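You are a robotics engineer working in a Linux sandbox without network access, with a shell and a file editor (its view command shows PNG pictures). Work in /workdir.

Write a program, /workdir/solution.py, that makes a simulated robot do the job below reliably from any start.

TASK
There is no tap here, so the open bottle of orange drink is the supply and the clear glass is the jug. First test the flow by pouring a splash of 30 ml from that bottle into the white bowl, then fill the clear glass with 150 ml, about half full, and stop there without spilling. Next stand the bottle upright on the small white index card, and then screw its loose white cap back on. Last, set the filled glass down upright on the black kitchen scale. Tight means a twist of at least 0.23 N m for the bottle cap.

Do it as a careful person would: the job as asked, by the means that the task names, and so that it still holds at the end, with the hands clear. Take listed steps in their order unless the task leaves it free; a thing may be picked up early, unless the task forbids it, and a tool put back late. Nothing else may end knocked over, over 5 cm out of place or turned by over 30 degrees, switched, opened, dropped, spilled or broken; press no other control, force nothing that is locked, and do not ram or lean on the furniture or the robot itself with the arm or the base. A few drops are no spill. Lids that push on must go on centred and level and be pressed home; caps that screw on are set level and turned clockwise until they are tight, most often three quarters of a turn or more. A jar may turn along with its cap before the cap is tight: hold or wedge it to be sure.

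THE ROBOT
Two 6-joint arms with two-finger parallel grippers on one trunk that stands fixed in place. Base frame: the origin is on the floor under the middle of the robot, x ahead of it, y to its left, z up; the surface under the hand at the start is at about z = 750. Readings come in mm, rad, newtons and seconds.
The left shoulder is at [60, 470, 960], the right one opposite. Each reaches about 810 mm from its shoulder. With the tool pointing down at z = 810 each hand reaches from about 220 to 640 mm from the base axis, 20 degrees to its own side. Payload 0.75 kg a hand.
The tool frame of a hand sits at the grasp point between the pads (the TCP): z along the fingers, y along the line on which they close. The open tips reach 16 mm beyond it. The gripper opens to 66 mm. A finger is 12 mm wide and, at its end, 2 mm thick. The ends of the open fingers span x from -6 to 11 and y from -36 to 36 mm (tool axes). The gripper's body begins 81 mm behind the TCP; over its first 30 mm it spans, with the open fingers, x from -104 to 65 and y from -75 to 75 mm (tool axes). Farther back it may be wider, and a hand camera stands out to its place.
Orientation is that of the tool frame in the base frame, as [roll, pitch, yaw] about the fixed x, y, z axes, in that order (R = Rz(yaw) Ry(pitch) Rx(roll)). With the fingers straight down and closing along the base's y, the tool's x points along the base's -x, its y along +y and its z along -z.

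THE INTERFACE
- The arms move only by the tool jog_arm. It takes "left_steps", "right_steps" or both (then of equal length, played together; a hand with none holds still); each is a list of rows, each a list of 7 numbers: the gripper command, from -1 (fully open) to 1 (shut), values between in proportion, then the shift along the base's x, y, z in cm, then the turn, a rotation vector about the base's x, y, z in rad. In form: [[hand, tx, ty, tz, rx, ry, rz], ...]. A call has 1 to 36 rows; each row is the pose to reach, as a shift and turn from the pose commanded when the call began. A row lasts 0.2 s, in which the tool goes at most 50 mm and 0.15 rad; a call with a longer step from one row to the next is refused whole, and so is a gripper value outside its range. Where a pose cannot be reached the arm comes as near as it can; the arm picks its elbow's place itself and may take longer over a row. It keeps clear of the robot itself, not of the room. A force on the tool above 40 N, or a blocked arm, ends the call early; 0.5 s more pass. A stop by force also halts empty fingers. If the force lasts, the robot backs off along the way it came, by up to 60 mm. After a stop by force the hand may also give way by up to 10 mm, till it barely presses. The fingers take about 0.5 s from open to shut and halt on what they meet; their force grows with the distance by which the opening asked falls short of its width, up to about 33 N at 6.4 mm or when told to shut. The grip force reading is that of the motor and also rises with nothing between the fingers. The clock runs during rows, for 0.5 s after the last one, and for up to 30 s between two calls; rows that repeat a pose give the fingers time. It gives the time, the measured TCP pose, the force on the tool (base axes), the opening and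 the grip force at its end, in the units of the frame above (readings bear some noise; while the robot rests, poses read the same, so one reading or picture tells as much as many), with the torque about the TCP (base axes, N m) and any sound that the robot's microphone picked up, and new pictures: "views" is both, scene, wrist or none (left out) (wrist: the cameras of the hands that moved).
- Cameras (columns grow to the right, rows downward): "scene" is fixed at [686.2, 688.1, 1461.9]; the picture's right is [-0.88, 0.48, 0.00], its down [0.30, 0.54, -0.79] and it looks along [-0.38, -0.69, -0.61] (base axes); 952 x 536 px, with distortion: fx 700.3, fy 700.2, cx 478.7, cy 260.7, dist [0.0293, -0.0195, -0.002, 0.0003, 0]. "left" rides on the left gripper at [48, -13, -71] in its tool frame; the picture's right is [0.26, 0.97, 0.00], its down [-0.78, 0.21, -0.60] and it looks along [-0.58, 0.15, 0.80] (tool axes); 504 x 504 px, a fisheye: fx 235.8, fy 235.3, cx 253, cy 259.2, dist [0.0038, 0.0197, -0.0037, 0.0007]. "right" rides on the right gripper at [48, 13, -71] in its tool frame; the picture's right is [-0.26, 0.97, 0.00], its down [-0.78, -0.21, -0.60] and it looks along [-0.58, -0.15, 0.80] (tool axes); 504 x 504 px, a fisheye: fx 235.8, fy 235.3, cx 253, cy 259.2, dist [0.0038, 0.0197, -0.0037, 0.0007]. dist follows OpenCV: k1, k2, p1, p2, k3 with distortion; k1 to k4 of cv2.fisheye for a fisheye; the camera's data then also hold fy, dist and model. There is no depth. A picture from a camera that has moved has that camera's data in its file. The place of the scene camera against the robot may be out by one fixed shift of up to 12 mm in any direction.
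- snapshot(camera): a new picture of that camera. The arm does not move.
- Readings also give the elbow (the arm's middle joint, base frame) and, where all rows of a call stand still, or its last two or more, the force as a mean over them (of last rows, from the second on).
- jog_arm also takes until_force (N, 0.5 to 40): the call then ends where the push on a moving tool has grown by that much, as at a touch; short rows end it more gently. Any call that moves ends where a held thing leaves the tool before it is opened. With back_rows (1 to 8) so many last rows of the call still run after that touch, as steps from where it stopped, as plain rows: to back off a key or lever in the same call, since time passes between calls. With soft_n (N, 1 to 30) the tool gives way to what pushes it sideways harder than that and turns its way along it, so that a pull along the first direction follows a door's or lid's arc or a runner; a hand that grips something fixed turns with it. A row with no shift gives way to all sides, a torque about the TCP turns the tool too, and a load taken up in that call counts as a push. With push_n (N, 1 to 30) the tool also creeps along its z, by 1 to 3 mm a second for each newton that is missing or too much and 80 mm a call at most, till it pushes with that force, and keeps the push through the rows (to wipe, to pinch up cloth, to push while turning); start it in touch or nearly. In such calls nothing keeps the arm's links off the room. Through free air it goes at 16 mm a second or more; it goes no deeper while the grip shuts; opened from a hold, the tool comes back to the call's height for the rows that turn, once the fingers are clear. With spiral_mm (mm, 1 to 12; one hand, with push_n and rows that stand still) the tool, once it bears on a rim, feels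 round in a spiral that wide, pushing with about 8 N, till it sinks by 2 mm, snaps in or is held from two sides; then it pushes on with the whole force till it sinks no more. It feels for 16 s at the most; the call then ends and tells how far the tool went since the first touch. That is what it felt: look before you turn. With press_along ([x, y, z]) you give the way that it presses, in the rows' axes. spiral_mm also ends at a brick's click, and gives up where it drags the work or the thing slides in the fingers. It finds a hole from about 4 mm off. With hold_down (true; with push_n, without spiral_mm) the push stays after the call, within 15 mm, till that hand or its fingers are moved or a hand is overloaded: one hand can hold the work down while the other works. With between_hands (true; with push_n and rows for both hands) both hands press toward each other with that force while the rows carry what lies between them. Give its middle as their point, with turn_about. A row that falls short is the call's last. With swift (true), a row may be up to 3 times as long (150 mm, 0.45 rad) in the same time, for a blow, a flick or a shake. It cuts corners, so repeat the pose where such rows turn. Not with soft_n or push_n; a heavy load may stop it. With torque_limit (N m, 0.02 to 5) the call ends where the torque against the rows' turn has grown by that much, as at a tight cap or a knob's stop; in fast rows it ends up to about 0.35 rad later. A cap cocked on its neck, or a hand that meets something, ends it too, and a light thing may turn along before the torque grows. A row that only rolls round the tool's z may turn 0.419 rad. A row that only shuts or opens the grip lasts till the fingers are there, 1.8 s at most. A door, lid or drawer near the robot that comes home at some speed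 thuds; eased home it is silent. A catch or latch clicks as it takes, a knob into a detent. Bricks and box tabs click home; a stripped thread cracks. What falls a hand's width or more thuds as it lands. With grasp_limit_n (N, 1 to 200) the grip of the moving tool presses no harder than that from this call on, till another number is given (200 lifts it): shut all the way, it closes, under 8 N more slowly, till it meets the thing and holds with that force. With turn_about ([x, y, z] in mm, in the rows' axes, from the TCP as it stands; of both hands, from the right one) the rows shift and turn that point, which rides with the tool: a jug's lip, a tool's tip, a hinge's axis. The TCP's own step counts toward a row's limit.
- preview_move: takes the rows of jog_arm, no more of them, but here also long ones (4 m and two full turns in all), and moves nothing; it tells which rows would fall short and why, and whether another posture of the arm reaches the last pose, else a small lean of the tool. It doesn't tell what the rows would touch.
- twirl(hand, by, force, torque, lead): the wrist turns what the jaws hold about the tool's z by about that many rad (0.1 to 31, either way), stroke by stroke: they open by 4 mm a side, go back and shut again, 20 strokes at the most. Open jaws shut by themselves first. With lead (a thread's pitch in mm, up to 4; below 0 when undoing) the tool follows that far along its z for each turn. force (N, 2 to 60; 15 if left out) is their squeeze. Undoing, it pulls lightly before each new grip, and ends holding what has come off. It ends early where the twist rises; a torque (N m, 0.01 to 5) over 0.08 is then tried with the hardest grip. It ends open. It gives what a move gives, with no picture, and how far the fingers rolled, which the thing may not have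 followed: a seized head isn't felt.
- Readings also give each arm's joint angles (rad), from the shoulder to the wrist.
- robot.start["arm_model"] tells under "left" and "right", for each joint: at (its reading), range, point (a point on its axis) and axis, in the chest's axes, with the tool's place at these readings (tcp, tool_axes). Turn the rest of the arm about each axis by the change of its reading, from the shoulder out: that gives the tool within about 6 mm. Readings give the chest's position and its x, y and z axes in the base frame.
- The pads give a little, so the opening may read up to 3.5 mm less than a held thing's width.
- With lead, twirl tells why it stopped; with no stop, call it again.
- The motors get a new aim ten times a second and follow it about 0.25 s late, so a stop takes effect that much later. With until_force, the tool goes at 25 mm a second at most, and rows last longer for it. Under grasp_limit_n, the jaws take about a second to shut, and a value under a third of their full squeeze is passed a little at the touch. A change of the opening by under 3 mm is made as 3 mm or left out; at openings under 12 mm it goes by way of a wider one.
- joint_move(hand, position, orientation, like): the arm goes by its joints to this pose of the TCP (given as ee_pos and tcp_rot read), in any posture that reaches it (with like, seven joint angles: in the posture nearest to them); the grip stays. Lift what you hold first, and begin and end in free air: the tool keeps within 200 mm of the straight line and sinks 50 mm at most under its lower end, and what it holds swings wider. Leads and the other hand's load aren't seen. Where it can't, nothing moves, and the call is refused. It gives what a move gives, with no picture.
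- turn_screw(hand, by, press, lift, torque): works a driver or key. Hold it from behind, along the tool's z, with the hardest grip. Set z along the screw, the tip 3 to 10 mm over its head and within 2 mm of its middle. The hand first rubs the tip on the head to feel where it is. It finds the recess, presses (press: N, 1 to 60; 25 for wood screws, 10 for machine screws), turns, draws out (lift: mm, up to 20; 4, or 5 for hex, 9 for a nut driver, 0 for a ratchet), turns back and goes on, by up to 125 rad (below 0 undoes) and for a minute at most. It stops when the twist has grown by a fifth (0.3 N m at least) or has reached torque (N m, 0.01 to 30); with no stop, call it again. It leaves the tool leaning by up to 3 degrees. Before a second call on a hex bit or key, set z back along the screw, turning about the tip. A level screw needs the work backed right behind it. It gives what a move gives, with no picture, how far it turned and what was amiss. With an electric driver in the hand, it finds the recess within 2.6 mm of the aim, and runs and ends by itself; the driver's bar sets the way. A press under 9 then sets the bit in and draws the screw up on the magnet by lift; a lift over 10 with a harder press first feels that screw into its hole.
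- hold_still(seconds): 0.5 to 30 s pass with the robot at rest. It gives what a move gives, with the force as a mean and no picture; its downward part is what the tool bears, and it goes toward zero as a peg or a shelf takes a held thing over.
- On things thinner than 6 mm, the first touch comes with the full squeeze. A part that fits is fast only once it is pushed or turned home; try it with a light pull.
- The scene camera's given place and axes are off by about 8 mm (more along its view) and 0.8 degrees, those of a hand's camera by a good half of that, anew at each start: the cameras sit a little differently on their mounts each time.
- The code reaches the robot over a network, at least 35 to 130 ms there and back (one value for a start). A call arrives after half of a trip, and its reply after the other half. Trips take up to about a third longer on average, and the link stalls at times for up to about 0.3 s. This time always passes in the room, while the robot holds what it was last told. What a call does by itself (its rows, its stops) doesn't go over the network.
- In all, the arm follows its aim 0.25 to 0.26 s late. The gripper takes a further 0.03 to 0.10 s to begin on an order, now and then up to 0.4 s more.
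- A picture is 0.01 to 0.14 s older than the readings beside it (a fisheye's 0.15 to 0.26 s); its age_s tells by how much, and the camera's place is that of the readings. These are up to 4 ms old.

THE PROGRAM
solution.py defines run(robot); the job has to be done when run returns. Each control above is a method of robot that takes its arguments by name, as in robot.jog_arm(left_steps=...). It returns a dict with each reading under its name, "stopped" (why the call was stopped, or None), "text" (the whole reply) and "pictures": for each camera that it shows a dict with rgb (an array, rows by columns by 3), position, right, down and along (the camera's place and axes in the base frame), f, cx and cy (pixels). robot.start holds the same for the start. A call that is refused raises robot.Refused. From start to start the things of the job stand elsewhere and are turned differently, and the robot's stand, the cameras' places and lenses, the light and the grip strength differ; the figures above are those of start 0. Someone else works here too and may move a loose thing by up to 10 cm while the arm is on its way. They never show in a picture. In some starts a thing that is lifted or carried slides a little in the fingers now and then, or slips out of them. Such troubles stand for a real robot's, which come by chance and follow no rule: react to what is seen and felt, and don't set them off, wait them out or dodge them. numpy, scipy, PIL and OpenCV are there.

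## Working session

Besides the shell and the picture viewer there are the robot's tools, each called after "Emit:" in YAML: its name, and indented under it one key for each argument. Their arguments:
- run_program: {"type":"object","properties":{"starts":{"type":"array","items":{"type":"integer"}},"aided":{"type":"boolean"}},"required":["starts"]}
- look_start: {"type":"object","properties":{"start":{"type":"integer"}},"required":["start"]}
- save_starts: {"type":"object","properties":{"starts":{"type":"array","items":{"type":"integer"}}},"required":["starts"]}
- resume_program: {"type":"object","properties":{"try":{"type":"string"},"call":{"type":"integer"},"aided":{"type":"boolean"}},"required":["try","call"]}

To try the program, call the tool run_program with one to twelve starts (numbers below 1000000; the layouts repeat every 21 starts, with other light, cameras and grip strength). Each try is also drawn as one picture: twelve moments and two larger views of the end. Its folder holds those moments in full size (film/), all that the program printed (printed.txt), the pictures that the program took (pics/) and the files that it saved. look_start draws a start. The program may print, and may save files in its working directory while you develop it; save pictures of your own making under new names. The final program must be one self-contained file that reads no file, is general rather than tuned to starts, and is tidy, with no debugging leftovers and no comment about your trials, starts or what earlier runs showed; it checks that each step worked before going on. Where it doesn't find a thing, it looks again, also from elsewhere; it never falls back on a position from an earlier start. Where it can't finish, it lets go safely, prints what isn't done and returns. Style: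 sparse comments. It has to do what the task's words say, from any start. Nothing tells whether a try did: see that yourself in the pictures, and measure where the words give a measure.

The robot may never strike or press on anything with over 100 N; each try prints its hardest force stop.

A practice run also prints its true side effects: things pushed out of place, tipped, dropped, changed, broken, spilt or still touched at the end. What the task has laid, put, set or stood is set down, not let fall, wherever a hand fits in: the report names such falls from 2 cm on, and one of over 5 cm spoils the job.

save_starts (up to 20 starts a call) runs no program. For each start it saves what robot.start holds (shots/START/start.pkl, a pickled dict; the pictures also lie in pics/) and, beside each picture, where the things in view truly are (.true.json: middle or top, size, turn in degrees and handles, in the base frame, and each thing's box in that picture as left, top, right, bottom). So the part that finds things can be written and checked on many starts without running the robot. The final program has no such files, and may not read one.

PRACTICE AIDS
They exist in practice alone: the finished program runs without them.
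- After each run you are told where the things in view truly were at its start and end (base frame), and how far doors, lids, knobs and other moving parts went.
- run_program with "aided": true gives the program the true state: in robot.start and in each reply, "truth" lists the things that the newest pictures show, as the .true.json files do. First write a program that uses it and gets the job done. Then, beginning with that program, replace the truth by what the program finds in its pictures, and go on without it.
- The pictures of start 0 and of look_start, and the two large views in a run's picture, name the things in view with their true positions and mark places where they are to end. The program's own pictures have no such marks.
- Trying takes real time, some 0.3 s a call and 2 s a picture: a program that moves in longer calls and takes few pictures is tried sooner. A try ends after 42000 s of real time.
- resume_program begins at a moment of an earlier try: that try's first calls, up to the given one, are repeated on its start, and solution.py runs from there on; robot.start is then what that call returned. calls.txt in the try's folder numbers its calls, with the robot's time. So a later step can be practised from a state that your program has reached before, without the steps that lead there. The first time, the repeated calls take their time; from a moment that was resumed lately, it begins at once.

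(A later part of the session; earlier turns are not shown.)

```bash
cd /workdir; cat src/b_vision.py
```

```text
Edge = namedtuple('Edge', 'points tangents layer contrast width')
Shape = namedtuple('Shape', 'name outline size height yaws')
Seen = namedtuple('Seen', 'place up yaw score level')


def circle(radius, z, count, layer, contrast, width=0.0, arc=np.pi):
    """With a width, a line that is brighter than both sides; without, an area that is brighter than what is round it.

    A negative contrast means darker. The arc reaches so far to either side of -x.
    """
    a = np.pi + arc * ((2 * np.arange(count) + 1) / count - 1)
    return Edge(np.c_[radius * np.cos(a), radius * np.sin(a), 0 * a + z], np.c_[-np.sin(a), np.cos(a), 0 * a], layer, contrast, width)


def strokes(ends, count, layer, contrast):
    """Straight edges, each given by its two ends, with the area on their left."""
    u = (np.arange(count)[:, None] + 0.5) / count
    ends = np.array(ends, float)
    points = [a + (b - a) * u for a, b in ends]
    tangents = [(b - a) / np.linalg.norm(b - a) + 0 * u for a, b in ends]
    return Edge(np.vstack(points), np.vstack(tangents), layer, contrast, 0.0)


def rectangle(x, y, corner, count, layer, contrast):
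    a, b = x - corner, y - corner
    ends = [[(x, -b, 0), (x, b, 0)], [(a, y, 0), (-a, y, 0)], [(-x, b, 0), (-x, -b, 0)], [(-a, -y, 0), (a, -y, 0)]]
    return strokes(ends, count, layer, contrast)


def flanks(radius, low, high, away, count, layer, contrast):
    """The two sides of an upright cylinder, seen from so far along -x."""
    x = -radius * min(radius / away, 0.9)
    y = np.sqrt(radius ** 2 - x ** 2)
    return strokes([[(x, -y, low), (x, -y, high)], [(x, y, high), (x, y, low)]], count, layer, contrast)


def bottle_outline(away):
    """The pale ring on the neck, the label's upper edge, its orange band and the drink near the foot."""
    return [circle(19.4, 0, 40, 'white', 0.08, 4.0), circle(35, -48.5, 12, 'white', -0.15, arc=0.7),
            flanks(35, -99, -87, away, 4, 'drink', 0.12), flanks(35, -175, -150, away, 6, 'drink', 0.12)]


BOTTLE = Shape('bottle', bottle_outline, 30, 187, None)
NECK = Shape('neck', lambda away: bottle_outline(away)[:1], 20, 187, [0])
CAP = Shape('cap', lambda away: [circle(20.0, 0, 36, 'white', 0.18)], 20, 15, [0])
BOWL = Shape('bowl', lambda away: [circle(74.5, 0, 48, 'white', 0.2)], 75, 68, [0])
GLASS = Shape('glass', lambda away: [circle(37.5, 0, 56, 'bright', -0.08, 2.0)], 30, 92, [0])
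CARD = Shape('card', lambda away: [rectangle(63.5, 38, 4, 10, 'white', 0.2)], 55, 2, np.arange(20) * np.pi / 20)
SCALE = Shape('scale', lambda away: [rectangle(85, 110, 22, 12, 'bright', -0.2)], 100, 18, np.arange(20) * np.pi / 20)


class View:
    """One picture of a hand's camera."""

    def __init__(self, picture, centre, axes, tcp=None, hidden=()):
        self.lens, self.centre, self.axes, self.tcp = picture, centre, axes, tcp
        self.rgb = cv2.GaussianBlur(picture['rgb'].astype(np.float32), (0, 0), 0.6)
        red, green, _ = cv2.split(self.rgb)
        self.layers = {'white': self.rgb.min(2) + 8, 'bright': self.rgb.max(2) + 8,
                       'drink': 0.25 + np.clip((red - green) / (red + green + 16), 0.1, 0.6)}
        rows, columns = red.shape
        self.clear = np.zeros((rows, columns), np.uint8)
        cv2.circle(self.clear, (columns // 2, rows // 2), int(0.495 * columns), 1, -1)
        self.clear[[0, -1]] = self.clear[:, [0, -1]] = 0
        for corners in hidden:
            cv2.fillPoly(self.clear, [self.project(corners).round().astype(np.int32)], 0)
        self.clear = cv2.erode(self.clear, np.ones((5, 5), np.uint8))

    def hide(self, place, up, *rings):
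        """Leave out what lies behind a round thing, given by the radii and heights of its rings."""
        points = np.vstack([circle(radius, z, 24, None, 0).points for radius, z in rings]) @ tilt_to(up).T + place
        cv2.fillPoly(self.clear, [cv2.convexHull(self.project(points).round().astype(np.int32))], 0)
        return self

    def project(self, points):
        x, y, z = np.moveaxis((points - self.centre) @ self.axes, -1, 0)
        radius = np.hypot(x, y) + 1e-9
        angle = np.arctan2(radius, z)
        scale = angle * np.polyval([*self.lens['dist'][::-1], 1], np.minimum(angle, 1.4) ** 2) / radius
        return np.stack([self.lens['cx'] + self.lens['f'] * scale * x, self.lens['cy'] + self.lens['fy'] * scale * y], -1)

    def sample(self, layer, pixels):
        flat = pixels.reshape(-1, 2)
        values = map_coordinates(layer, [flat[:, 1], flat[:, 0]], order=int(layer.dtype != np.uint8), mode='nearest')
        return values.reshape(pixels.shape[:-1])

    def trace(self, points, tangents):
        """Pixels of an outline's points, and the directions to its area."""
        pixels = self.project(points)
        along = self.project(points + 0.5 * tangents) - pixels
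        return pixels, along[..., ::-1] * [1, -1] / np.linalg.norm(along, axis=-1, keepdims=True)

    def gap(self, edge, distance):
        return 1.3 + 0.62 * edge.width * self.lens['f'] / distance

    def response(self, edge, pixels, inward, gap):
        """1 where the picture shows this edge with its usual contrast."""
        layer = self.layers[edge.layer]
        inside, outside = self.sample(layer, pixels + gap * inward), self.sample(layer, pixels - gap * inward)
        if not edge.width:
            return (inside - outside) / (inside + outside) / edge.contrast
        middle = sum(self.sample(layer, pixels + k * gap * inward) for k in (-0.3, 0, 0.3)) / 3
        sides = np.stack([(middle - side) / (middle + side) / edge.contrast for side in (inside, outside)])
        return 0.75 * sides.min(0) + 0.25 * sides.max(0)

    def candidates(self, shape, near, radius, count):
        """The likeliest places and turns of a thing that stands on the table."""
        near = at(near, TABLE + shape.height)
        distance = np.linalg.norm(near - self.centre)
        step = max(0.13 * shape.size, 2.2 * distance / self.lens['f'])
        sight = (near - self.centre) / distance
        frame = tilt_to(sight)
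        across, depths = np.arange(-radius - 25, radius + 25, step), np.arange(-radius - 25, radius + 25, 0.07 * distance)
        places = near + np.stack(np.meshgrid(across, across, depths), -1).reshape(-1, 3) @ frame.T
        slack = 20 + 0.06 * np.hypot(*(places - self.centre).T[:2])
        places = places[(np.hypot(*(places - near).T[:2]) < radius + 0.04 * distance) & (np.abs(places[:, 2] - near[2]) < slack)]
        places = places[np.linalg.norm(places - self.centre, axis=1) > 0.5 * distance]
        if not len(places):
            return []
        facing = np.arctan2(*(places - self.centre).T[1::-1])
        edges = shape.outline(span(near, self.centre))
        maps = [self.edge_maps(edge, distance, int(round(0.6 * step * self.lens['f'] / distance))) for edge in edges]
        best, turns = np.zeros(len(places)), np.zeros(len(places))
        for yaw in [facing] if shape.yaws is None else [np.full(1, yaw) for yaw in shape.yaws]:
            spin, total, seen = Rotation.from_euler('z', yaw).as_matrix().transpose(0, 2, 1), 0.0, 0.0
            for edge, stack in zip(edges, maps):
                pixels, inward = self.trace(places[:, None] + edge.points[::2] @ spin, edge.tangents[::2] @ spin)
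                u, v = np.moveaxis(np.clip(pixels.round().astype(int), 0, np.array(self.clear.shape[::-1]) - 1), -1, 0)
                sector = np.round(np.arctan2(inward[..., 1], inward[..., 0]) * len(stack) / (2 * np.pi)).astype(int)
                total = total + (stack[sector % len(stack), v, u] * self.clear[v, u]).sum(1)
                seen = seen + (0.4 + 0.6 * self.clear[v, u]).sum(1)
            turns = np.where(total / seen > best, yaw, turns)
            best = np.maximum(best, total / seen)
        found, pixels = [], self.project(places)
        for _ in range(count):
            i = int(np.argmax(best))
            if best[i] > 0.2:
                found.append((places[i], turns[i]))
            best[np.linalg.norm(pixels - pixels[i], axis=1) < 0.22 * shape.size * self.lens['f'] / distance] = 0
        return found

    def edge_maps(self, edge, distance, slack):
        layer, gap, maps = self.layers[edge.layer], self.gap(edge, distance) + 0.4, []
        for angle in np.arange(16) * np.pi / 8:
            inside, outside = [cv2.warpAffine(layer, np.array([[1, 0, k * np.cos(angle)], [0, 1, k * np.sin(angle)]]),
                                              layer.shape[::-1], borderMode=cv2.BORDER_REPLICATE) for k in (-gap, gap)]
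            if edge.width:
                value = np.minimum(*[(layer - side) / (layer + side) / edge.contrast for side in (inside, outside)])
            else:
                value = (inside - outside) / (inside + outside) / edge.contrast
            maps.append(cv2.dilate(np.clip(value, 0, 1), np.ones((2 * slack + 1, 2 * slack + 1), np.uint8)))
        return np.array(maps)

    def settle(self, edges, posed, start, spread, ranges):
        """Fit the numbers that place some edges; posed(numbers, points) gives the points in the base frame."""
        numbers, spread = np.array(start, float), np.array(spread, float)
        points = np.vstack([edge.points for edge in edges])
        for reach in ranges:
            offsets = np.arange(-reach, reach + 0.01, 0.25)
            targets, normals, strength, visible = [], [], [], []
            for edge in edges:
                here = posed(numbers, edge.points)
                pixels, inward = self.trace(here, posed(numbers, edge.points + edge.tangents) - here)
                gap = self.gap(edge, np.linalg.norm(here - self.centre, axis=1))[:, None, None]
                value = self.response(edge, pixels[:, None] + offsets[:, None] * inward[:, None], inward[:, None], gap)
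                pick = np.argmax(value * (1 - 0.3 * (offsets / reach) ** 2), 1)
                targets.append(pixels + offsets[pick, None] * inward)
                normals.append(inward)
                strength.append(np.clip(value[np.arange(len(pick)), pick], 0, 1))
                visible.append(self.sample(self.clear, pixels))
            targets, normals, strength, visible = map(np.concatenate, (targets, normals, strength, visible))

            def misses(trial):
                return ((self.project(posed(trial, points)) - targets) * normals).sum(1)

            for _ in range(4):
                miss = misses(numbers)
                weight = strength * visible / 0.9 / np.sqrt(1 + (miss / (0.25 * reach + 0.3)) ** 2)
                slopes = np.array([(misses(numbers + 1e-4 * row) - miss) * 1e4 for row in np.diag(spread)]).T
                matrix = np.vstack([slopes * weight[:, None], np.eye(len(spread))])
                numbers -= spread * np.linalg.lstsq(matrix, np.r_[miss * weight, numbers / spread], rcond=None)[0]
        support = strength * visible * (np.abs(misses(numbers)) < 0.8 * ranges[-1])
        return numbers, float(support.sum() / (0.25 + 0.75 * visible).sum())

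    def refine(self, shape, place, yaw):
        """Fit a standing thing, allowing for the camera being tilted against its readings."""
        def posed(numbers, points):
            spot = at(place[:2] + numbers[:2], TABLE + shape.height + numbers[2])
            turn = np.arctan2(*(spot - self.centre)[1::-1]) if shape.yaws is None else yaw + numbers[5]
            return self.centre + (points @ rot_z(turn).T + spot - self.centre) @ rot([*numbers[3:5], 0]).T

        size = shape.size * self.lens['f'] / np.linalg.norm(place - self.centre)
        ranges = [round(max(k * size, least)) for k, least in ((0.16, 4), (0.1, 3), (0.05, 2), (0.03, 2))]
        start = [0, 0, place[2] - TABLE - shape.height, 0, 0, 0]
        free = shape.yaws is not None and len(shape.yaws) > 1
        edges = shape.outline(span(place, self.centre))
        numbers, score = self.settle(edges, posed, start, [300, 300, 8, 0.045, 0.045, 1 if free else 1e-3], ranges)
        found, tilt = posed(numbers, np.zeros((1, 3)))[0], rot([*numbers[3:5], 0])
        distance = np.linalg.norm(found - self.centre)
        odd = (numbers[2] / (18 + 0.04 * distance)) ** 4 + (np.hypot(*numbers[3:5]) / 0.2) ** 4
        odd += (np.linalg.norm(found - place) / (0.4 * distance)) ** 4
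        if shape is CAP:
            top = self.sample(self.layers['white'], self.project(posed(numbers, np.vstack([k * edges[0].points for k in (0.2, 0.45, 0.7)]))))
            odd += (top.std() / top.mean() / 0.2) ** 4
        return Seen(found, tilt[:, 2], yaw + numbers[5], score / (1 + odd), self.tcp + tilt.T @ (found - self.tcp))

    def find(self, shape, near, radius):
        fits = [self.refine(shape, *candidate) for candidate in self.candidates(shape, near, radius, 6)]
        return self.polish(shape, max(fits, key=lambda fit: fit.score), near, radius + 40) if fits else None

    def polish(self, shape, best, near, radius):
        for shift in np.vstack([np.eye(3), -np.eye(3)]) * 0.25 * shape.size:
            fit = self.refine(shape, best.place + shift, best.yaw)
            if fit.score > best.score + 0.02 and span(fit.place, near) < radius:
                best = fit
        return best

    def held(self, shape, place, up, lean):
        """Fit a thing in the hand that is about at this place and leans from up by about lean."""
        ahead = place - self.centre - up * ((place - self.centre) @ up)
        away = np.linalg.norm(ahead)
        frame = np.stack([ahead / away, np.cross(up, ahead / away), up], 1)

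        def posed(numbers, points):
            return place + numbers[:3] + points @ (frame @ rot([*numbers[3:], 0])).T

        fits = [self.settle(shape.outline(away), posed, [*shift, 0, 0], [8, 8, 8, lean, lean], [9, 6, 4, 3, 2])
                for shift in np.vstack([np.zeros(3), 5 * frame.T, -5 * frame.T, -10 * up, -15 * up])]
        numbers, score = max(fits, key=lambda fit: fit[1])
        return Seen(place + numbers[:3], frame @ rot([*numbers[3:], 0])[:, 2], 0.0, score, place + numbers[:3])

    def cap_height(self, ring, up):
        """How far the cap's top is above the ring, seen from the side, and how clearly."""
        ahead = ring - self.centre - up * ((ring - self.centre) @ up)
        ahead /= np.linalg.norm(ahead)
        side = circle(20.3, 0, 24, 'white', 0.2, arc=1.2).points @ np.stack([ahead, np.cross(up, ahead), up])
        heights = np.arange(3, 55, 0.25)
        white = self.sample(self.layers['white'], self.project(ring + side + heights[:, None, None] * up))
        white = np.sort(white, 1)[:, 12:].mean(1)
        tops = np.arange(20, 45, 0.25)
        band = [np.interp(tops - depth, heights, white) for depth in (16.8, 16, 14, 13, 9, 5)]
        steps = np.min(band[2:], 0) / np.max(band[:2], 0)
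        return tops[np.argmax(steps)], steps.max()


class Eye:
    """A hand's camera. It finds its true place on the hand from the outline of the fingers."""

    def __init__(self, arm):
        self.arm = arm
        picture = arm.bot.state['pictures'][arm.name]
        self.place = arm.R.T @ (np.array(picture['position']) - arm.p)
        self.axes = arm.R.T @ np.array([picture['right'], picture['down'], picture['along']], float).T
        self.given = self.place, self.axes
        self.backlit = [picture['rgb']]

    def finger(self, side, top, inner):
        """The corners of a fingertip, and points so far back along its two outer edges."""
        y = self.arm.opening / 2
        upper, lower = np.array([11, side * (y + 1.25), 16]), np.array([1, side * y, 16])
        return (upper + np.outer(top, [0.193, 0.457 * side, -1]), lower + np.outer(inner, [-0.364, 0.1 * side, -1]))

    def calibrate(self, picture):
        self.backlit.append(picture['rgb'])
        view, ends = View({**picture, 'rgb': np.max(self.backlit, 0)}, *self.given), []
        for side in (-1, 1):
            top, inner = self.finger(side, [2, 24], [36, 2, 0])
            ends += [pair[::-side] for pair in (inner[:2], inner[2] + [[2, 0, 0], [8, 0, 0]], top)]
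        edge = strokes(ends, 10, 'bright', -0.25)
        grid = np.arange(-15, 15.1, 1.5)
        shifts = np.stack(np.meshgrid(grid, grid, grid[::2]), -1).reshape(-1, 3)
        pixels, inward = view.trace(edge.points[::2] - shifts[:, None], edge.tangents[::2])
        shift = shifts[np.argmax(np.clip(view.response(edge, pixels, inward, 2.5), 0, 2).mean(1))]
        numbers, score = view.settle([edge], lambda k, points: view.centre + (points - k[:3] - view.centre) @ rot(k[3:]),
                                     [*shift, 0, 0, 0], [6, 6, 6, 0.005, 0.005, 0.005], [5, 3, 2])
        if score > 0.7:
            self.place, self.axes = view.centre + numbers[:3], rot(numbers[3:]) @ view.axes
        return score

    def view(self, picture):
        arm = self.arm
        if len(self.backlit) < 4 and arm.opening > 64:
            self.calibrate(picture)
        p, R, hidden = arm.p, arm.R, []
        for side in (-1, 1):
            top, inner = self.finger(side, np.linspace(80, 0, 9), np.linspace(0, 95, 9))
            hidden.append(p + np.vstack([top, inner, [-10, 150 * side, -80]]) @ R.T)
        return View(picture, p + R @ self.place, R @ self.axes, p, hidden)

    def look(self):
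        return self.view(self.arm.bot.call('snapshot', camera=self.arm.name)['pictures'][self.arm.name])


class Hold:
    """How a round thing sits in a hand: the middle of its top ring and its axis, in the tool's frame."""

    def __init__(self, eye, shape, place, up):
        arm = self.arm = eye.arm
        self.eye, self.shape, self.origin = eye, shape, (arm.p, arm.R)
        self.point, self.axis = arm.R.T @ (place - arm.p), arm.R.T @ up
        self.seen = self.inspect()
        self.first, self.up = self.point, arm.R @ self.axis

    @property
    def place(self):
        return self.arm.p + self.arm.R @ self.point

    @property
    def slide(self):
        return float((self.first - self.point) @ self.axis)

    def inspect(self, view=None):
        arm = self.arm
        seen = (view or self.eye.look()).held(self.shape, self.place, arm.R @ self.axis, 0.08 if self.shape is BOTTLE else 0.03)
        if seen.score > 0.42:
            self.point, self.axis = arm.R.T @ (seen.place - arm.p), arm.R.T @ seen.up
        return seen.score > 0.42

    def view(self, *rings):
        """A new picture without the held thing, whose shape is given as for View.hide."""
        view = self.eye.look()
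        self.seen = self.inspect(view)
        return view.hide(self.place, self.arm.R @ self.axis, *rings)

    def upright(self, R):
        """The orientation near this one in which the thing is as upright as it stood."""
        turn = rotvec(R @ self.origin[1].T)[2]
        return Rotation.align_vectors([rot_z(turn) @ self.up], [R @ self.axis])[0].as_matrix() @ R
```

```bash
cd /workdir; cat src/c_job.py
```

```text
class Job:
    # Hand, its place, its yaw and pitch, and the spot on the table that it then overlooks.
    VIEWS = [('left', (400, 280, 1090), (-1.2, 1.5), (430, 230)), ('right', (360, -160, 1090), (0.8, 1.2), (440, -80)),
             ('left', (420, 170, 1090), (-1.2, 1.2), (430, 80)), ('right', (420, -240, 1090), (1.2, 1.3), (450, -170)),
             ('left', (310, 200, 1070), (-1.2, 1.35), (370, 110)), ('left', (480, 400, 1090), (-0.6, 1.5), (430, 380))]
    SURE = {'bottle': 0.72, 'bowl': 0.75, 'glass': 0.75, 'cap': 0.85, 'card': 0.8, 'scale': 0.7}
    BODIES = {'bottle': [(36, 150), (20, 204)], 'glass': [(40, 92)], 'bowl': [(75, 68)]}
    BOTTLE_RINGS = (22, 0), (36, -44), (36, -187)
    CARRY = TABLE + 310
    TWIST = 0.4

    def __init__(self, robot):
        self.bot = Bot(robot)
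        self.left, self.right = self.bot.left, self.bot.right
        self.eyes = {arm: Eye(arm) for arm in (self.left, self.right)}
        self.place, self.yaw = {}, {}
        self.hold = None
        self.bottle_weight = 2.8
        self.to_left = np.zeros(3)

    def note(self, shape, seen):
        self.place[shape.name], self.yaw[shape.name] = seen.level, seen.yaw

    def survey(self, shapes, arms):
        """Look over the table from one place after another, until these things are found."""
        best, used = {}, set()
        known = self.place.get(shapes[0].name)
        for name, p, angles, spot in sorted(self.VIEWS, key=lambda view: 0 if known is None else span(view[3], known)):
            arm = getattr(self.bot, name)
            wanted = [shape for shape in shapes if best.get(shape.name, 0) < self.SURE[shape.name]]
            if wanted and arm in arms:
                arm.travel(arm.inverse(np.array(p, float), tool(*angles)))
                used.add(arm)
                view = self.eyes[arm].look()
                for shape in wanted:
                    seen = view.find(shape, spot, 260)
                    if seen and seen.score > best.get(shape.name, self.SURE[shape.name] - 0.15):
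                        best[shape.name] = seen.score
                        self.note(shape, seen)
        for arm in used - {arms[0]}:
            arm.park()
        for shape in shapes:
            if shape.name not in best:
                raise Trouble(f'the {shape.name} was not found')

    def sight(self, arm, shape, radius, view=None):
        """Look for a thing near its last known place."""
        seen = (view or self.eyes[arm].look()).find(shape, self.place[shape.name], radius)
        if not seen or seen.score < self.SURE[shape.name] - 0.2:
            return None
        self.note(shape, seen)
        return seen

    def approach(self, arm, shape, pose, stations):
        """Near a thing by way of stations (so far back, so far up), looking at each.

        pose(place) gives the hand's offset from the thing and its orientation. Gives the pose and the true vertical.
        """
        for _ in range(5):
            offset, R = pose(self.place[shape.name])
            up = UP
            for index, (back, rise) in enumerate(stations):
                expected = self.place[shape.name]
                p = expected + offset - R[:, 2] * back + UP * rise
                if index:
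                    arm.line(p, tilt_to(up) @ R, within=2.5)
                else:
                    arm.travel(arm.inverse(p, R))
                    start = arm.p
                seen = self.sight(arm, shape, 30 if index else 130)
                if not seen or span(seen.level, expected) > (22 if index else 45):
                    break
                up = seen.up + up * (index > 0)
                up /= np.linalg.norm(up)
            else:
                return seen.level + offset, tilt_to(up) @ R, up
            arm.line(start)
            if not seen:
                self.survey([shape], [arm])
        raise Trouble(f'the {shape.name} could not be approached')

    def room(self, arm, p, R, *others):
        """The gap between the hand and the nearest of these standing things."""
        return min(arm.room(p, R, self.place[name], radius, TABLE + top) for name in others for radius, top in self.BODIES[name])

    def gap(self, p, radius, *others):
        """The gap between a thing carried low and the nearest of these standing things, as far as it matters."""
        return min(30, *(span(p, self.place[name]) - radius - self.BODIES[name][0][0] for name in others))

    def side_on(self, arm, place, rise=1.5, depth=8.0, askew=0.5, others=('glass', 'bowl')):
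        """A level hand, camera on top, with the fingertips round the bottle's axis; best turned outward by askew."""
        def pose(turn):
            R = tool(arm.bearing(place) - arm.side * turn, 0.06, np.pi)
            return UP * rise - depth * R[:, 2], R

        def merit(turn):
            offset, R = pose(turn)
            gap = min(self.room(arm, place + offset - back * R[:, 2], R, *others) for back in (0, 25, 50))
            return min(gap, 25) - 10 * abs(turn - askew) - max(arm.reach(place + offset, R) - Arm.EASY_REACH, 0)

        return pose(max(np.arange(askew / 2, 1.2, 0.05), key=merit))

    def from_above(self, arm, p, others, steepest, reach, roll=0.0):
        """The steepest orientation that reaches this point, clear of the standing things."""
        def turned(angles):
            return tool(arm.bearing(p) - arm.side * angles[0], angles[1], roll)

        def merit(angles):
            R = turned(angles)
            if not (arm.can(p, R, reach) and arm.can(p - R[:, 2] * 110, R)):
                return -1e3
            gap = min(self.room(arm, p - R[:, 2] * back, R, *others) for back in (0, 55, 110))
            return min(gap, 30) + 12 * angles[1] - 5 * abs(angles[0])

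        turns = np.arange(0.4 if roll else -1.5, 1.51, 0.15)
        angles = max(((turn, pitch) for turn in turns for pitch in np.arange(steepest, 0.5, -0.07)), key=merit)
        if merit(angles) == -1e3:
            raise Trouble(f'the {arm.name} hand cannot reach {np.round(p).tolist()}')
        return turned(angles)

    def carry(self, arm, take, use):
        """Take a thing and do something with it, gripping anew if it slides in the fingers or slips out."""
        for _ in range(4):
            try:
                try:
                    take(arm)
                    return use()
                except Slid:
                    self.put_back()
            except Lost:
                arm.release()
                arm.line(arm.p + UP * 50)
        raise Trouble('the thing would not stay in the fingers')

    def set_down(self, height):
        """Lower what is held until it stands, which should be at about this height of the hand, and let go."""
        arm = self.hold.arm
        arm.held_width -= 5
        arm.line(at(arm.p, height + 12), step=14)
        if not arm.lower(height - 35):
            raise Trouble('nothing took the weight of the held thing')
        arm.release(arm.opening + 10)
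        if self.hold.shape is GLASS:
            arm.set_opening(30)
            arm.line(arm.p + UP * 50, step=12)
        else:
            arm.set_opening(66)
            arm.line(arm.p - arm.R[:, 2] * 70 + UP * 45)

    def put_back(self):
        hold = self.hold
        p, R = hold.origin
        hold.arm.held_width -= 5
        hold.inspect()
        hold.arm.line(at(p, max(hold.arm.p[2], p[2] + 35)), hold.upright(R), step=20, within=6)
        self.set_down(p[2] + hold.slide)

    def take_bottle(self, arm):
        """Take the bottle by its neck and lift it off the table."""
        for _ in range(4):
            p, R, up = self.approach(arm, BOTTLE, lambda place: self.side_on(arm, place), [(100, 80), (45, 5), (0, 0)])
            if np.linalg.norm(p - arm.p) > 1.5:
                arm.line(p, R, within=2)
            if 33 < arm.set_opening(0) < 43:
                hold = self.hold = Hold(self.eyes[arm], BOTTLE, self.place['bottle'], up)
                if hold.seen and hold.point[0] > -7 and 1 < hold.point[2] < 11:
                    arm.held_width, arm.load = 34.8, self.bottle_weight
                    arm.pick_up(42)
                    return self.check_bottle()
            arm.release()
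            arm.line(arm.p - arm.R[:, 2] * 60)
        raise Trouble('the bottle could not be gripped')

    def check_bottle(self):
        if self.hold.inspect() and (self.hold.point[0] < -9.5 or self.hold.point[2] > 15):
            raise Slid('the bottle has slid')

    def hoist_bottle(self):
        self.hold.arm.hoist(self.CARRY, lambda p: self.gap(p, 36, 'glass', 'bowl'))
        self.check_bottle()

    def return_bottle(self):
        self.put_back()
        if not self.sight(self.left, BOTTLE, 40):
            self.survey([BOTTLE], [self.left])

    def spot_on_card(self):
        """The card's middle, or so far along the card that the left hand can reach the bottle to hold it."""
        card, along = self.place['card'], heading(self.yaw['card'])
        spots = [card + along * shift for shift in sorted(np.arange(-27, 28), key=abs)]
        return min(spots, key=lambda spot: max(span(spot + self.to_left, self.left.shoulder), 797))

    def stand_bottle(self):
        arm, seen_by_left = self.right, self.place['bottle']

        def over_card(card):
            offset, R = self.side_on(arm, at(card, TABLE + 187))
            return offset + UP * 187, R

        def take(arm):
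            self.approach(arm, CARD, over_card, [(70, 50)])
            self.take_bottle(arm)
            if span(seen_by_left, self.place['bottle']) < 40 and span(seen_by_left, self.place['card']) > 70:
                self.to_left = at(seen_by_left - self.place['bottle'], 0)

        for _ in range(3):
            self.carry(arm, take, self.onto_card)
            view = self.eyes[arm].look()
            if self.sight(arm, BOTTLE, 40, view):
                view.hide(self.place['bottle'], UP, *self.BOTTLE_RINGS)
                if self.fit_card(view) and self.on_card():
                    return
        raise Trouble('the bottle does not stand on the card')

    def on_card(self):
        along, across, _ = rot_z(-self.yaw['card']) @ (self.place['bottle'] - self.place['card'])
        return abs(along) < 36 and abs(across) < 14

    def fit_card(self, view):
        """Fit the card near its last known place, though the bottle hides much of it."""
        place = self.place['card']
        seen = view.polish(CARD, view.refine(CARD, place, self.yaw['card']), place, 30)
        if seen.score > 0.45:
            self.note(CARD, seen)
            return seen

    def onto_card(self):
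        arm, hold, spot = self.right, self.hold, self.spot_on_card()
        way = [arm.p + (spot - arm.p) * u for u in np.linspace(0.3, 1, 8)]
        if arm.burden(arm.q) > 565 or min(self.gap(p, 36, 'glass') for p in way) < 12:
            self.hoist_bottle()
        R = hold.upright(self.side_on(arm, at(spot, TABLE + 187))[1])
        arm.line(at(spot - R @ hold.point, arm.p[2]), R, step=18)
        height = hold.origin[0][2] + hold.slide
        for _ in range(3):
            arm.line(at(arm.p, height + 24), step=14)
            seen = self.fit_card(hold.view(*self.BOTTLE_RINGS))
            if not seen:
                raise Slid('the card is no longer there')
            up = arm.R @ hold.axis
            miss = seen.place + self.spot_on_card() - seen.level - hold.place
            miss = at(miss - up * (miss @ up), 0)
            if np.linalg.norm(miss) < 3.5:
                break
            arm.line(arm.p + miss, step=8, within=2.5)
        self.place['bottle'] = hold.place
        self.set_down(height)

    def cap_pitch(self):
        """The steepest pitch at which the right hand can turn the cap on the bottle."""
        arm, p = self.right, self.place['bottle'] + UP * 28
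        for pitch in np.arange(np.pi / 2, 0.55, -0.05):
            if arm.can(p, tool(arm.bearing(p) + 0.75, pitch), 535):
                return pitch
        raise Trouble('the right hand cannot reach the top of the bottle')

    def cap_grip(self, R):
        """From the middle of the cap's top to the hand, with the fingertips 3 mm short of the cap's lower edge."""
        return at(-R @ [5, 0, 10], -12 - (R @ [11, 0, 16])[2])

    def take_cap(self, arm):
        def pose(place):
            R = self.from_above(arm, place, ['bottle', 'glass'], self.cap_pitch(), 535)
            return self.cap_grip(R), R

        for _ in range(4):
            p, R, up = self.approach(arm, CAP, pose, [(110, 0), (25, 10)])
            arm.line(p + UP * 8, R, step=10, within=2)
            arm.line(p, R, step=4, within=2)
            if 36 < arm.set_opening(0) < 44:
                self.hold = Hold(self.eyes[arm], CAP, self.place['cap'], up)
                arm.held_width = arm.opening
                arm.line(arm.p + UP * 25, step=8)
                return arm.line(arm.p - arm.R[:, 2] * 60)
            arm.release()
            arm.line(arm.p - arm.R[:, 2] * 60)
        raise Trouble('the cap could not be gripped')

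    def hold_bottle(self):
        """The left fingertips take the bottle's shoulder, below where the cap will be. Gives how it sits in them."""
        arm, seen_by_right = self.left, self.place['bottle']

        def pose(place):
            return self.side_on(arm, place, -19, max(10, span(place, arm.shoulder) - 788), 0.2)

        self.place['bottle'] = seen_by_right + self.to_left
        back = max(60.0, span(self.place['bottle'], arm.shoulder) - 750)
        p, R, up = self.approach(arm, BOTTLE, pose, [(back + 50, 100), (back, 30)])
        for _ in range(3):
            (arm.stretch if arm.reach(p, R) > arm.EASY_REACH else arm.line)(p, R)
            expected = self.place['bottle']
            if self.sight(arm, BOTTLE, 20):
                p = p + self.place['bottle'] - expected
            if np.linalg.norm(p - arm.p) < 5:
                break
        if not 38 < arm.set_opening(0) < 62:
            raise Trouble('the bottle could not be held')
        steady = Hold(self.eyes[arm], BOTTLE, self.place['bottle'], up)
        self.place['bottle'] = seen_by_right
        return steady

    def stroke_yaws(self, pitch, steady):
        """The yaws from and to which the right hand can turn the cap beside the left hand."""
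        arm, p = self.right, self.place['bottle'] + UP * 28
        for least in (8, 3, -2):
            runs = [[]]
            for yaw in arm.bearing(p) + np.arange(-0.8, 1.1, 0.1):
                R = tool(yaw, pitch)
                if arm.can(p, R) and arm.room_to(steady.place + UP * 24 + self.cap_grip(R), R, self.left) > least:
                    runs[-1].append(yaw)
                else:
                    runs.append([])
            yaws = max(runs, key=len)
            if len(yaws) > 5:
                return yaws[-1], max(yaws[0], yaws[-1] - 1.4)
        raise Trouble('there is no room to turn the cap')

    def cap_height(self, steady):
        view = steady.eye.look()
        steady.inspect(view)
        return view.cap_height(steady.place, self.left.R @ steady.axis)[0]

    def over_neck(self, R):
        """Bring the cap to just above the neck."""
        arm, hold = self.right, self.hold
        ring = self.place['bottle']
        for _ in range(4):
            arm.line(ring + UP * 39 - R @ hold.point, R, step=8, within=1.5)
            view = hold.view((21, 0), (21, -15))
            up = arm.R @ hold.axis
            seen = view.held(NECK, ring, up, 0.01)
            if seen.score > 0.4:
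                ring = seen.place + (up - UP) * 39
            if span(ring, hold.place) < 1.0:
                break

    def seat_cap(self, steady):
        arm, hold = self.right, self.hold
        pitch = np.arcsin(-hold.origin[1][2, 2])
        first, last = self.stroke_yaws(pitch, steady)
        R = hold.upright(tool(last, pitch))
        self.approach(arm, BOTTLE, lambda place: (-R @ [25, 0, 75], R), [(0, 0)])
        for _ in range(4):
            self.over_neck(hold.upright(R))
            above = arm.p
            arm.lower(above[2] - 30, 3.0)
            if self.cap_height(steady) > 26.5:
                arm.send([arm.aim] * 3, push_n=8, spiral_mm=4, press_along=[0, 0, -1])
                arm.aim = arm.q
            if self.cap_height(steady) < 26.5:
                return first - last
            arm.line(above, step=6)
        raise Trouble('the cap did not go onto the neck')

    def tighten_cap(self, stroke):
        """Turn the cap stroke by stroke. The hand's error differs between the two ends of a stroke, so both are measured."""
        arm, end, final = self.right, self.hold.place, self.right.R
        initial = rot_z(stroke) @ final
        top, shift, turned = end, None, 0.0
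        for _ in range(int(9 / stroke) + 3):
            arm.release(58)
            arm.line(arm.p + UP * 18, step=10, within=6)
            arm.line(top + self.cap_grip(initial) + UP * 18, initial, within=3)
            seen = self.eyes[arm].look().held(CAP, top, initial @ self.hold.axis, 0.02)
            top = seen.place if seen.score > 0.5 else top
            shift = end - top if shift is None else shift
            arm.line(top + self.cap_grip(initial), initial, step=6, within=2)
            if not 36 < arm.set_opening(0) < 44:
                continue
            start = arm.R
            path = arm.straight(top + at(shift, -0.5) + self.cap_grip(final), final, 25, 0.05, np.zeros(3))
            stopped = arm.follow(path, press=3.0, torque_limit=self.TWIST)
            gained = -rotvec(arm.R @ start.T)[2]
            turned += gained
            if stopped and gained < 0.3:
                return turned
        raise Trouble('the cap did not get tight')

    def on_rim(self, place):
        """A hand that pinches the glass's wall at one side."""
        R = self.from_above(self.left, place, ['bottle', 'bowl'], 1.4, 510, np.pi)
        side = np.sign((self.left.shoulder - place) @ R[:, 1])
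        return R @ [-5, 38 * side, -6] + UP * 20 * R[2, 2], R

    def take_glass(self, arm):
        self.approach(arm, SCALE, lambda place: self.on_rim(place + UP * 92), [(90, 190)])
        arm.set_opening(30)
        for _ in range(4):
            p, R, up = self.approach(arm, GLASS, self.on_rim, [(90, 60), (0, 45)])
            arm.line(p + UP * 36, R, step=10, within=2.5)
            arm.line(p, R, step=8, within=2.5)
            if arm.set_opening(0) < 12:
                self.hold = Hold(self.eyes[arm], GLASS, self.place['glass'], up)
                arm.held_width, arm.load = 0.0, 3.0
                arm.pick_up(35)
                if self.hold.inspect() and self.hold.slide < 9:
                    return
                self.put_back()
            else:
                arm.release(30)
                arm.line(arm.p + UP * 50, step=12)
        raise Trouble('the glass could not be gripped')

    def onto_scale(self):
        arm, hold = self.left, self.hold
        arm.hoist(hold.origin[0][2] + 60, lambda p: self.gap(p, 80, 'bowl', 'bottle'))
        for _ in range(3):
            scale, R = self.place['scale'], hold.origin[1]
            R = hold.upright(rot_z(arm.bearing(scale) - arm.bearing(hold.origin[0])) @ R)
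            arm.line(at(scale - R @ hold.point, arm.p[2]), R, step=14, turn=0.05)
            if not self.sight(arm, SCALE, 120, hold.view((41, 0), (37, -92))) or span(scale, self.place['scale']) < 15:
                break
        self.place['glass'] = hold.place
        self.set_down(hold.origin[0][2] + 18 + hold.slide)

    def weigh_glass(self):
        self.carry(self.left, self.take_glass, self.onto_scale)
        seen = self.sight(self.left, GLASS._replace(height=110), 40)
        if not seen or span(seen.level, self.place['scale']) > 45:
            raise Trouble('the glass does not stand on the scale')
```

```bash
cd /workdir; cat dev/harness.py dev/log.py dev/f2.py dev/f1.py dev/off.py dev/trace2.py dev/sheet.py
```

```text
# ---- dev harness
import builtins, pickle, signal, time, traceback
_LOG = open('log.txt', 'w'); CALLS = []; TRUTH = {}; T0 = time.time(); TAG = ['']
def log(*a): builtins.print(*[np.round(x, 1) if isinstance(x, np.ndarray) else round(x, 2) if isinstance(x, float) else x for x in a], file=_LOG, flush=True)
def _truth(r):
    for t in r.get('truth') or []:
        if t['centre'][0] < 720 or t['name'] not in ('sports drink bottle', 'bottle cap'): TRUTH[t['name']] = t
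_call = Bot.call
def _logged(self, control, **a):
    r = _call(self, control, **a); _truth(r)
    e = {k: v for k, v in self.state.items() if k not in ('pictures', 'text', 'arm_model', 'truth')}
    e.update(control=control, wall=time.time() - T0, tag=TAG[0], truth={k: dict(v) for k, v in TRUTH.items()}, aim={x.name: x.aim.copy() for x in (self.left, self.right)},
             args={k: v for k, v in a.items() if 'steps' not in k}, stopped=r.get('stopped'),
             pictures={c: {k: (cv2.imencode('.png', v)[1] if k == 'rgb' else v) for k, v in p.items()} for c, p in (r.get('pictures') or {}).items()})
    pickle.dump(e, _DUMP); _DUMP.flush()
    if r.get('stopped'): log('STOP', self.state['t'], TAG[0], r['stopped'][:110])
    return r
_DUMP = open('calls.pkl', 'wb'); Bot.call = _logged
NAMES = dict(bottle='sports drink bottle', cap='bottle cap', card='index card', bowl='cereal bowl', glass='tumbler', scale='kitchen scale')
def true(n): return np.array(TRUTH[NAMES[n]]['centre'], float)
def told(*ns): return ' '.join(f"{n}{[int(v) for v in t['centre']]}y{t['yaw']:.0f}t{t.get('tilt')}".replace(' ', '') for n in ns for t in [TRUTH.get(NAMES[n])] if t)
def show(arm, tag, *ns): log(tag, arm.bot.state['t'], arm.name[0], arm.p, 'F', np.round(arm.read('ft_force')).astype(int).tolist(), 'Tz', float(arm.read('wrist_torque') @ arm.R[:, 2]), 'g', arm.opening, told(*ns))
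def shot(bot, cam, tag): TAG[0] = tag; r = bot.call('snapshot', camera=cam); TAG[0] = ''; return r
class Watchdog(BaseException): pass
def _alarm(*a): raise Watchdog()
def watched(fn, robot, minutes):
    pickle.dump({k: v for k, v in robot.start.items()}, open('start.pkl', 'wb'))
    signal.signal(signal.SIGALRM, _alarm); signal.alarm(int(minutes * 60)); _truth(robot.start)
    try: fn(robot)
    except BaseException: log(traceback.format_exc()[-900:]); builtins.print('ended by exception')
    log('real minutes', (time.time() - T0) / 60)

def _wrap(cls, name):
    f = getattr(cls, name)
    def g(self, *a, **k):
        old = TAG[0]; TAG[0] = name
        try: return f(self, *a, **k)
        finally: TAG[0] = old
    setattr(cls, name, g)
for _n in ('survey', 'take_bottle', 'hoist_bottle', 'put_back', 'stand_bottle', 'onto_card', 'take_cap', 'hold_bottle', 'seat_cap', 'tighten_cap', 'take_glass', 'onto_scale', 'weigh_glass', 'pour', 'aim_pour'):
    if hasattr(Job, _n): _wrap(Job, _n)
_find = View.find
def _lfind(self, shape, near, radius):
    s = _find(self, shape, near, radius)
    log('  find', TAG[0], shape.name, *(['none'] if s is None else [s.score, s.level, 'up', np.degrees(s.up[:2]), 'd', span(s.level, near)]))
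    return s
View.find = _lfind
_held = View.held
def _lheld(self, shape, place, up, lean):
    s = _held(self, shape, place, up, lean); R = self.R
    log('  held', TAG[0], shape.name, s.score, 'at', R.T @ (s.place - self.tcp), 'axis', np.degrees(R.T @ s.up))
    return s
View.held = _lheld
_view = Eye.view
def _lview(self, picture):
    v = _view(self, picture); v.R = self.arm.R; return v
Eye.view = _lview
for _n in ('set_opening', 'lower', 'stretch', 'hoist', 'pick_up'):
    def _mk(name, f):
        def g(self, *a, **k):
            r = f(self, *a, **k); show(self, f'{name}{[round(float(x)) for x in a if isinstance(x, (int, float))]} {r if name == "lower" else ""}', *WATCH); return r
        return g
    setattr(Arm, _n, _mk(_n, getattr(Arm, _n)))
WATCH = ['bottle']

_ch = Job.cap_height
def _lch(self, steady):
    h = _ch(self, steady); log('  cap_height', h, 'true', true('cap') - true('bottle') - [0, 0, 77.5], told('cap')); return h
Job.cap_height = _lch
_fc = Job.fit_card
def _lfc(self, view):
    s = _fc(self, view); log('  fit_card', *([s.score, s.level, np.degrees(s.up[:2])] if s else ['none']), told('bottle', 'card')); return s
Job.fit_card = _lfc
_send = Arm.send
def _lsend(self, aims, **o):
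    R0 = self.R; r = _send(self, aims, **o)
    if 'spiral_mm' in o: log('  spiral', self.bot.state['text'][:600].replace('\n', ' | '))
    if 'torque_limit' in o: show(self, f'stroke {-rotvec(self.R @ R0.T)[2]:.2f} Tv {self.read("wrist_torque")[2]}', 'bottle', 'cap', 'card')
    if r and 'would meet' in r: log('SHORT', TAG[0], r)
    return r
Arm.send = _lsend
def attempt(name, fn):
    try: fn(); return True
    except Trouble: log('FAILED', name, traceback.format_exc()[-700:])
def go(robot):
    j = Job(robot); L, Rr = j.left, j.right
    L.take_over(); Rr.take_over(); Rr.park()
    j.survey([BOTTLE, BOWL, GLASS], [L, Rr]); log(told(*NAMES))
    def use(): j.hoist_bottle(); show(L, 'lifted', 'bottle', 'glass'); j.return_bottle(); show(L, 'back', 'bottle', 'glass')
    j.carry(L, j.take_bottle, use); L.park()
    j.survey([CARD, CAP], [Rr, L])
    j.stand_bottle(); log('STOOD', told('bottle', 'card'), 'spot', j.spot_on_card() - j.place['card'], 'miss', true('bottle') - true('card') - j.spot_on_card() + j.place['card'], 'L', span(true('bottle'), L.shoulder), 'to_left', j.to_left)
    WATCH[:] = ['bottle', 'cap']
    def cap():
        Rr.park(); steady = j.hold_bottle(); shot(j.bot, 'scene', 's')
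        stroke = j.seat_cap(steady); log('SEATED stroke', stroke); shot(j.bot, 'scene', 's')
        log('TURNED', j.tighten_cap(stroke)); j.cap_height(steady)
    attempt('cap', lambda: j.carry(Rr, j.take_cap, cap))
    Rr.release(); Rr.line(Rr.p + UP * 40); Rr.park(); L.release(); L.draw_in(520); L.park()
    WATCH[:] = ['glass']
    j.survey([SCALE], [L, Rr]); j.weigh_glass(); log('WEIGHED', told('glass', 'scale')); L.park()
def run(robot): watched(go, robot, 25)

def tpose(arm, xy, z, pitch=0.06):
    for off in np.arange(0.6, 0.15, -0.05):
        R = tool(arm.bearing(xy) - arm.side * off, pitch, np.pi); p = at(xy, z) - 8 * R[:, 2]
        if arm.can(p, R): return p, R
    raise Trouble('no T pose')
def down(arm, p, back=0):
    opts = []
    for pit in np.arange(np.pi / 2, .5, -.1):
        for off in np.arange(-.9, .91, .15):
            R = tool(arm.bearing(p) + off, pit)
            if arm.can(p - R[:, 2] * back, R, 535): opts.append((min(min(arm.room(p - R[:, 2] * k, R, true('bottle'), 36, 940) for k in (back, back + 50)), 35) + 8 * pit - 5 * abs(off), R))
    R = max(opts, key=lambda o: o[0])[1]; return p - R[:, 2] * back, R
def pourpose(arm, xy, th):
    for off in np.arange(.5, 1.3, .1):
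        yaw = arm.bearing(xy) + off; d = heading(yaw + .17); R = rot(d * th) @ tool(yaw, .06, np.pi)
        M = at(xy, max(845 + 204 * np.cos(th) + 35.5 * np.sin(th), 900)) + 6 * np.cross(UP, d); p = M - R @ [10, 0, 8]
        if arm.reach(p, R) > 250: return p, R
def go(robot):
    b = Bot(robot); L, Rr = b.left, b.right; rng = np.random.default_rng(int(L.p[0] * 100)); nz = lambda s: np.r_[rng.normal(0, s, 2), 0]
    L.take_over(); Rr.take_over(); show(L, 'over'); show(Rr, 'over')
    def visit(arm, p, R, tag, how='travel'):
        TAG[0] = tag
        arm.travel(arm.inverse(np.array(p, float), R)) if how == 'travel' else arm.line(p, R)
        log(tag, b.state['t'], 'err', arm.p - p, np.degrees(rotvec(arm.R @ R.T)), 'reach', arm.reach(np.array(p), R), 'F', arm.read('ft_force')); shot(b, arm.name, tag)
    visit(L, (400, 280, 1090), tool(-1.2, 1.5), 'L1')
    visit(Rr, (360, -160, 1090), tool(.8, 1.2), 'R1')
    visit(Rr, (420, -240, 1090), tool(1.2, 1.3), 'R2')
    K, B, C, G, W, S = (true(n) for n in ('cap', 'bottle', 'card', 'glass', 'bowl', 'scale')); log(told(*NAMES))
    visit(Rr, *down(Rr, at(K + nz(10), 775), 110), 'cap1')
    K = true('cap'); visit(Rr, *down(Rr, at(K + nz(3), 775), 30), 'cap2', 'line')
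    Rr.line(Rr.p - Rr.R[:, 2] * 80)
    visit(Rr, *down(Rr, at(C + nz(10), 800), 130), 'card1')
    B = true('bottle'); p, R = tpose(Rr, B + nz(8), 943.5); visit(Rr, p - R[:, 2] * 100 + UP * 50, R, 'RT1')
    B = true('bottle'); p, R = tpose(Rr, B + nz(2), 943.5); visit(Rr, p - R[:, 2] * 45, R, 'RT2', 'line')
    Rr.line(p - R[:, 2] * 100 + UP * 50); Rr.park()
    visit(L, (420, 170, 1090), tool(-1.2, 1.2), 'L2')
    visit(L, (310, 200, 1070), tool(-1.2, 1.35), 'L3')
    B = true('bottle'); p, R = tpose(L, B + nz(8), 943.5); visit(L, p - R[:, 2] * 100 + UP * 50, R, 'LT1')
    B = true('bottle'); p, R = tpose(L, B + nz(2), 943.5); visit(L, p - R[:, 2] * 45, R, 'LT2', 'line')
    visit(L, p, R, 'LT3', 'line'); L.line(p + UP * 130); L.set_opening(35)
    W = true('bowl'); p, R = pourpose(L, W + nz(10), 0); L.line(p, R)
    visit(L, *pourpose(L, W + nz(10), .95), 'bowl1', 'line'); visit(L, *pourpose(L, W + nz(3), 1.4), 'bowl2', 'line')
    L.line(*pourpose(L, W, .8)); G = true('glass')
    visit(L, *pourpose(L, G + nz(10), .95), 'glass1', 'line'); visit(L, *pourpose(L, G + nz(2), 1.3), 'glass2', 'line')
    L.line(*pourpose(L, G, .8)); L.set_opening(66)
    G = true('glass'); side = heading(L.bearing(G) + np.pi / 2) * 39
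    visit(L, *down(L, at(G + side + nz(8), 850), 100), 'pinch1')
    visit(L, *down(L, at(S + nz(10), 860), 130), 'scale1')
    L.park(); log(told(*NAMES))
def run(robot): watched(go, robot, 20)
import sys,pickle,json,glob,numpy as np,cv2
sys.path.insert(0,'/workdir/dev')
exec('\n\n'.join(open(f).read() for f in sorted(glob.glob('/workdir/src/*.py'))))
NAMES = dict(bottle='sports drink bottle', cap='bottle cap', card='index card', bowl='cereal bowl', glass='tumbler', scale='kitchen scale')
class Fake:
    Refused=KeyError
    def __init__(s,n): s.start=pickle.load(open(f'/workdir/shots/{n}/start.pkl','rb'))
def layout(n):
    out={}
    for m in (n,(n+21)%42):
      for f in glob.glob(f'/workdir/shots/{m}/pics/*.true.json'):
        for t in json.load(open(f))['things']:
            for k,v in NAMES.items():
                if t['name']==v and t['centre'][0]<720: out.setdefault(k,np.array(t['centre']+[np.radians(t['yaw'])]))
    return out
def calls(run):
    out=[]
    with open(f'/workdir/runs/{run}/calls.pkl','rb') as f:
        for _ in range(100000):
            try: out.append(pickle.load(f))
            except Exception: break
    return out
def decoded(p): return {**p,'rgb':cv2.imdecode(p['rgb'],1)}
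SH=dict(bottle=BOTTLE,bowl=BOWL,glass=GLASS,cap=CAP,card=CARD,scale=SCALE)
np.set_printoptions(linewidth=200,suppress=True,precision=2)
def views(run):
    """yields (entry, eye, view, bot) for every hand picture of a run"""
    f=Fake.__new__(Fake); n=int(run.split('start')[-1]); import os
    f.start=pickle.load(open(f'/workdir/runs/{run}/start.pkl' if os.path.exists(f'/workdir/runs/{run}/start.pkl') else f'/workdir/shots/{n}/start.pkl','rb'))
    b=Bot(f); eyes={a.name:Eye(a) for a in (b.left,b.right)}
    for i,e in enumerate(calls(run)):
        b.state.update(e); e['i']=i
        for h,p in e['pictures'].items():
            if h in eyes: yield e,eyes[h],eyes[h].view(decoded(p)),b
def tr(e,n):
    t=e['truth'].get(NAMES['bottle' if n=='neck' else n]); return None if t is None else np.array(t['centre'],float)
def posedpts(v,shape,s):
    T=Rotation.align_vectors([s.up],[UP])[0].as_matrix(); yaw=np.arctan2(*(s.place-v.centre)[1::-1]) if shape.yaws is None else s.yaw
    return np.vstack([s.place+e.points@(T@rot_z(yaw)).T for e in shape.outline(span(s.place,v.centre))])
def crop(v,P,text='',size=300,margin=1.5,Q=None):
    uv=v.project(P); c=(uv.min(0)+uv.max(0))/2; h=max(np.ptp(uv,axis=0).max()/2*margin,25); k=size/2/h
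    im=v.lens['rgb'][:,:,::-1].copy(); im[v.clear==0]//=2
    im=cv2.warpAffine(im,np.array([[k,0,size/2-k*c[0]],[0,k,size/2-k*c[1]]]),(size,size),flags=cv2.INTER_CUBIC)
    for p in uv: cv2.circle(im,tuple(((p-c)*k+size/2).round().astype(int)),1,(0,255,0),-1)
    for p in ([] if Q is None else v.project(Q)): cv2.circle(im,tuple(((p-c)*k+size/2).round().astype(int)),1,(255,0,255),-1)
    cv2.putText(im,text,(3,14),0,.45,(0,255,255),1); return im
def sheet(ims,cols,out):
    ims=list(ims)
    while len(ims)%cols: ims.append(np.zeros_like(ims[0]))
    cv2.imwrite(out,np.vstack([np.hstack(ims[i:i+cols]) for i in range(0,len(ims),cols)]))
# usage: trace2.py run hand first last [thing]
exec(open('/workdir/dev/off.py').read())
run,h=sys.argv[1:3]; f=Fake.__new__(Fake); f.start=pickle.load(open(f'/workdir/runs/{run}/start.pkl','rb')); b=Bot(f); a=getattr(b,h); C=calls(run)
np.set_printoptions(precision=1)
for i,e in list(enumerate(C))[int(sys.argv[3]):int(sys.argv[4]) or None]:
    b.state.update(e)
    if e['control']=='snapshot': continue
    t=[e['truth'].get(NAMES[n]) for n in sys.argv[5:]]
    print(i,e['tag'][:8],'%.1f'%e['t'],a.p,'r%.0f'%a.reach(a.p,a.R),'q',(1000*a.q[1:3]).round().astype(int),'F',a.read('ft_force').round().astype(int),'T',(100*a.read('wrist_torque')).round().astype(int),'g',a.opening,e[h+'_grip_force'],(e['stopped'] or '')[:60],*[f"{[int(v) for v in x['centre']]} y{x['yaw']:.0f} t{x.get('tilt')}" for x in t if x])
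# usage: sheet.py out scale cols run:tag,tag ...   (tag '*' = all)
exec(open('/workdir/dev/off.py').read())
out,sc,cols=sys.argv[1],float(sys.argv[2]),int(sys.argv[3]); ims=[]
for a in sys.argv[4:]:
    pat,tags=a.split(':')
    for run in sorted(glob.glob('/workdir/runs/'+pat),key=lambda s:int(s.split('start')[-1])):
        run=run.split('/')[-1]
        for i,e in enumerate(calls(run)):
            for c,p in e['pictures'].items():
                if tags=='*' or e['tag'] in tags.split(',') or str(i) in tags.split(','):
                    im=decoded(p)['rgb'][:,:,::-1]; im=cv2.resize(im,(int(504*sc),int(504*sc)),interpolation=cv2.INTER_AREA if sc<1 else cv2.INTER_CUBIC)
                    cv2.putText(im,f"{run.split('start')[-1]} {e['tag']} #{i}",(3,14),0,.5,(0,255,255),1); ims.append(im)
while len(ims)%cols: ims.append(np.zeros_like(ims[0]))
cv2.imwrite(out,np.vstack([np.hstack(ims[i:i+cols]) for i in range(0,len(ims),cols)]))
```

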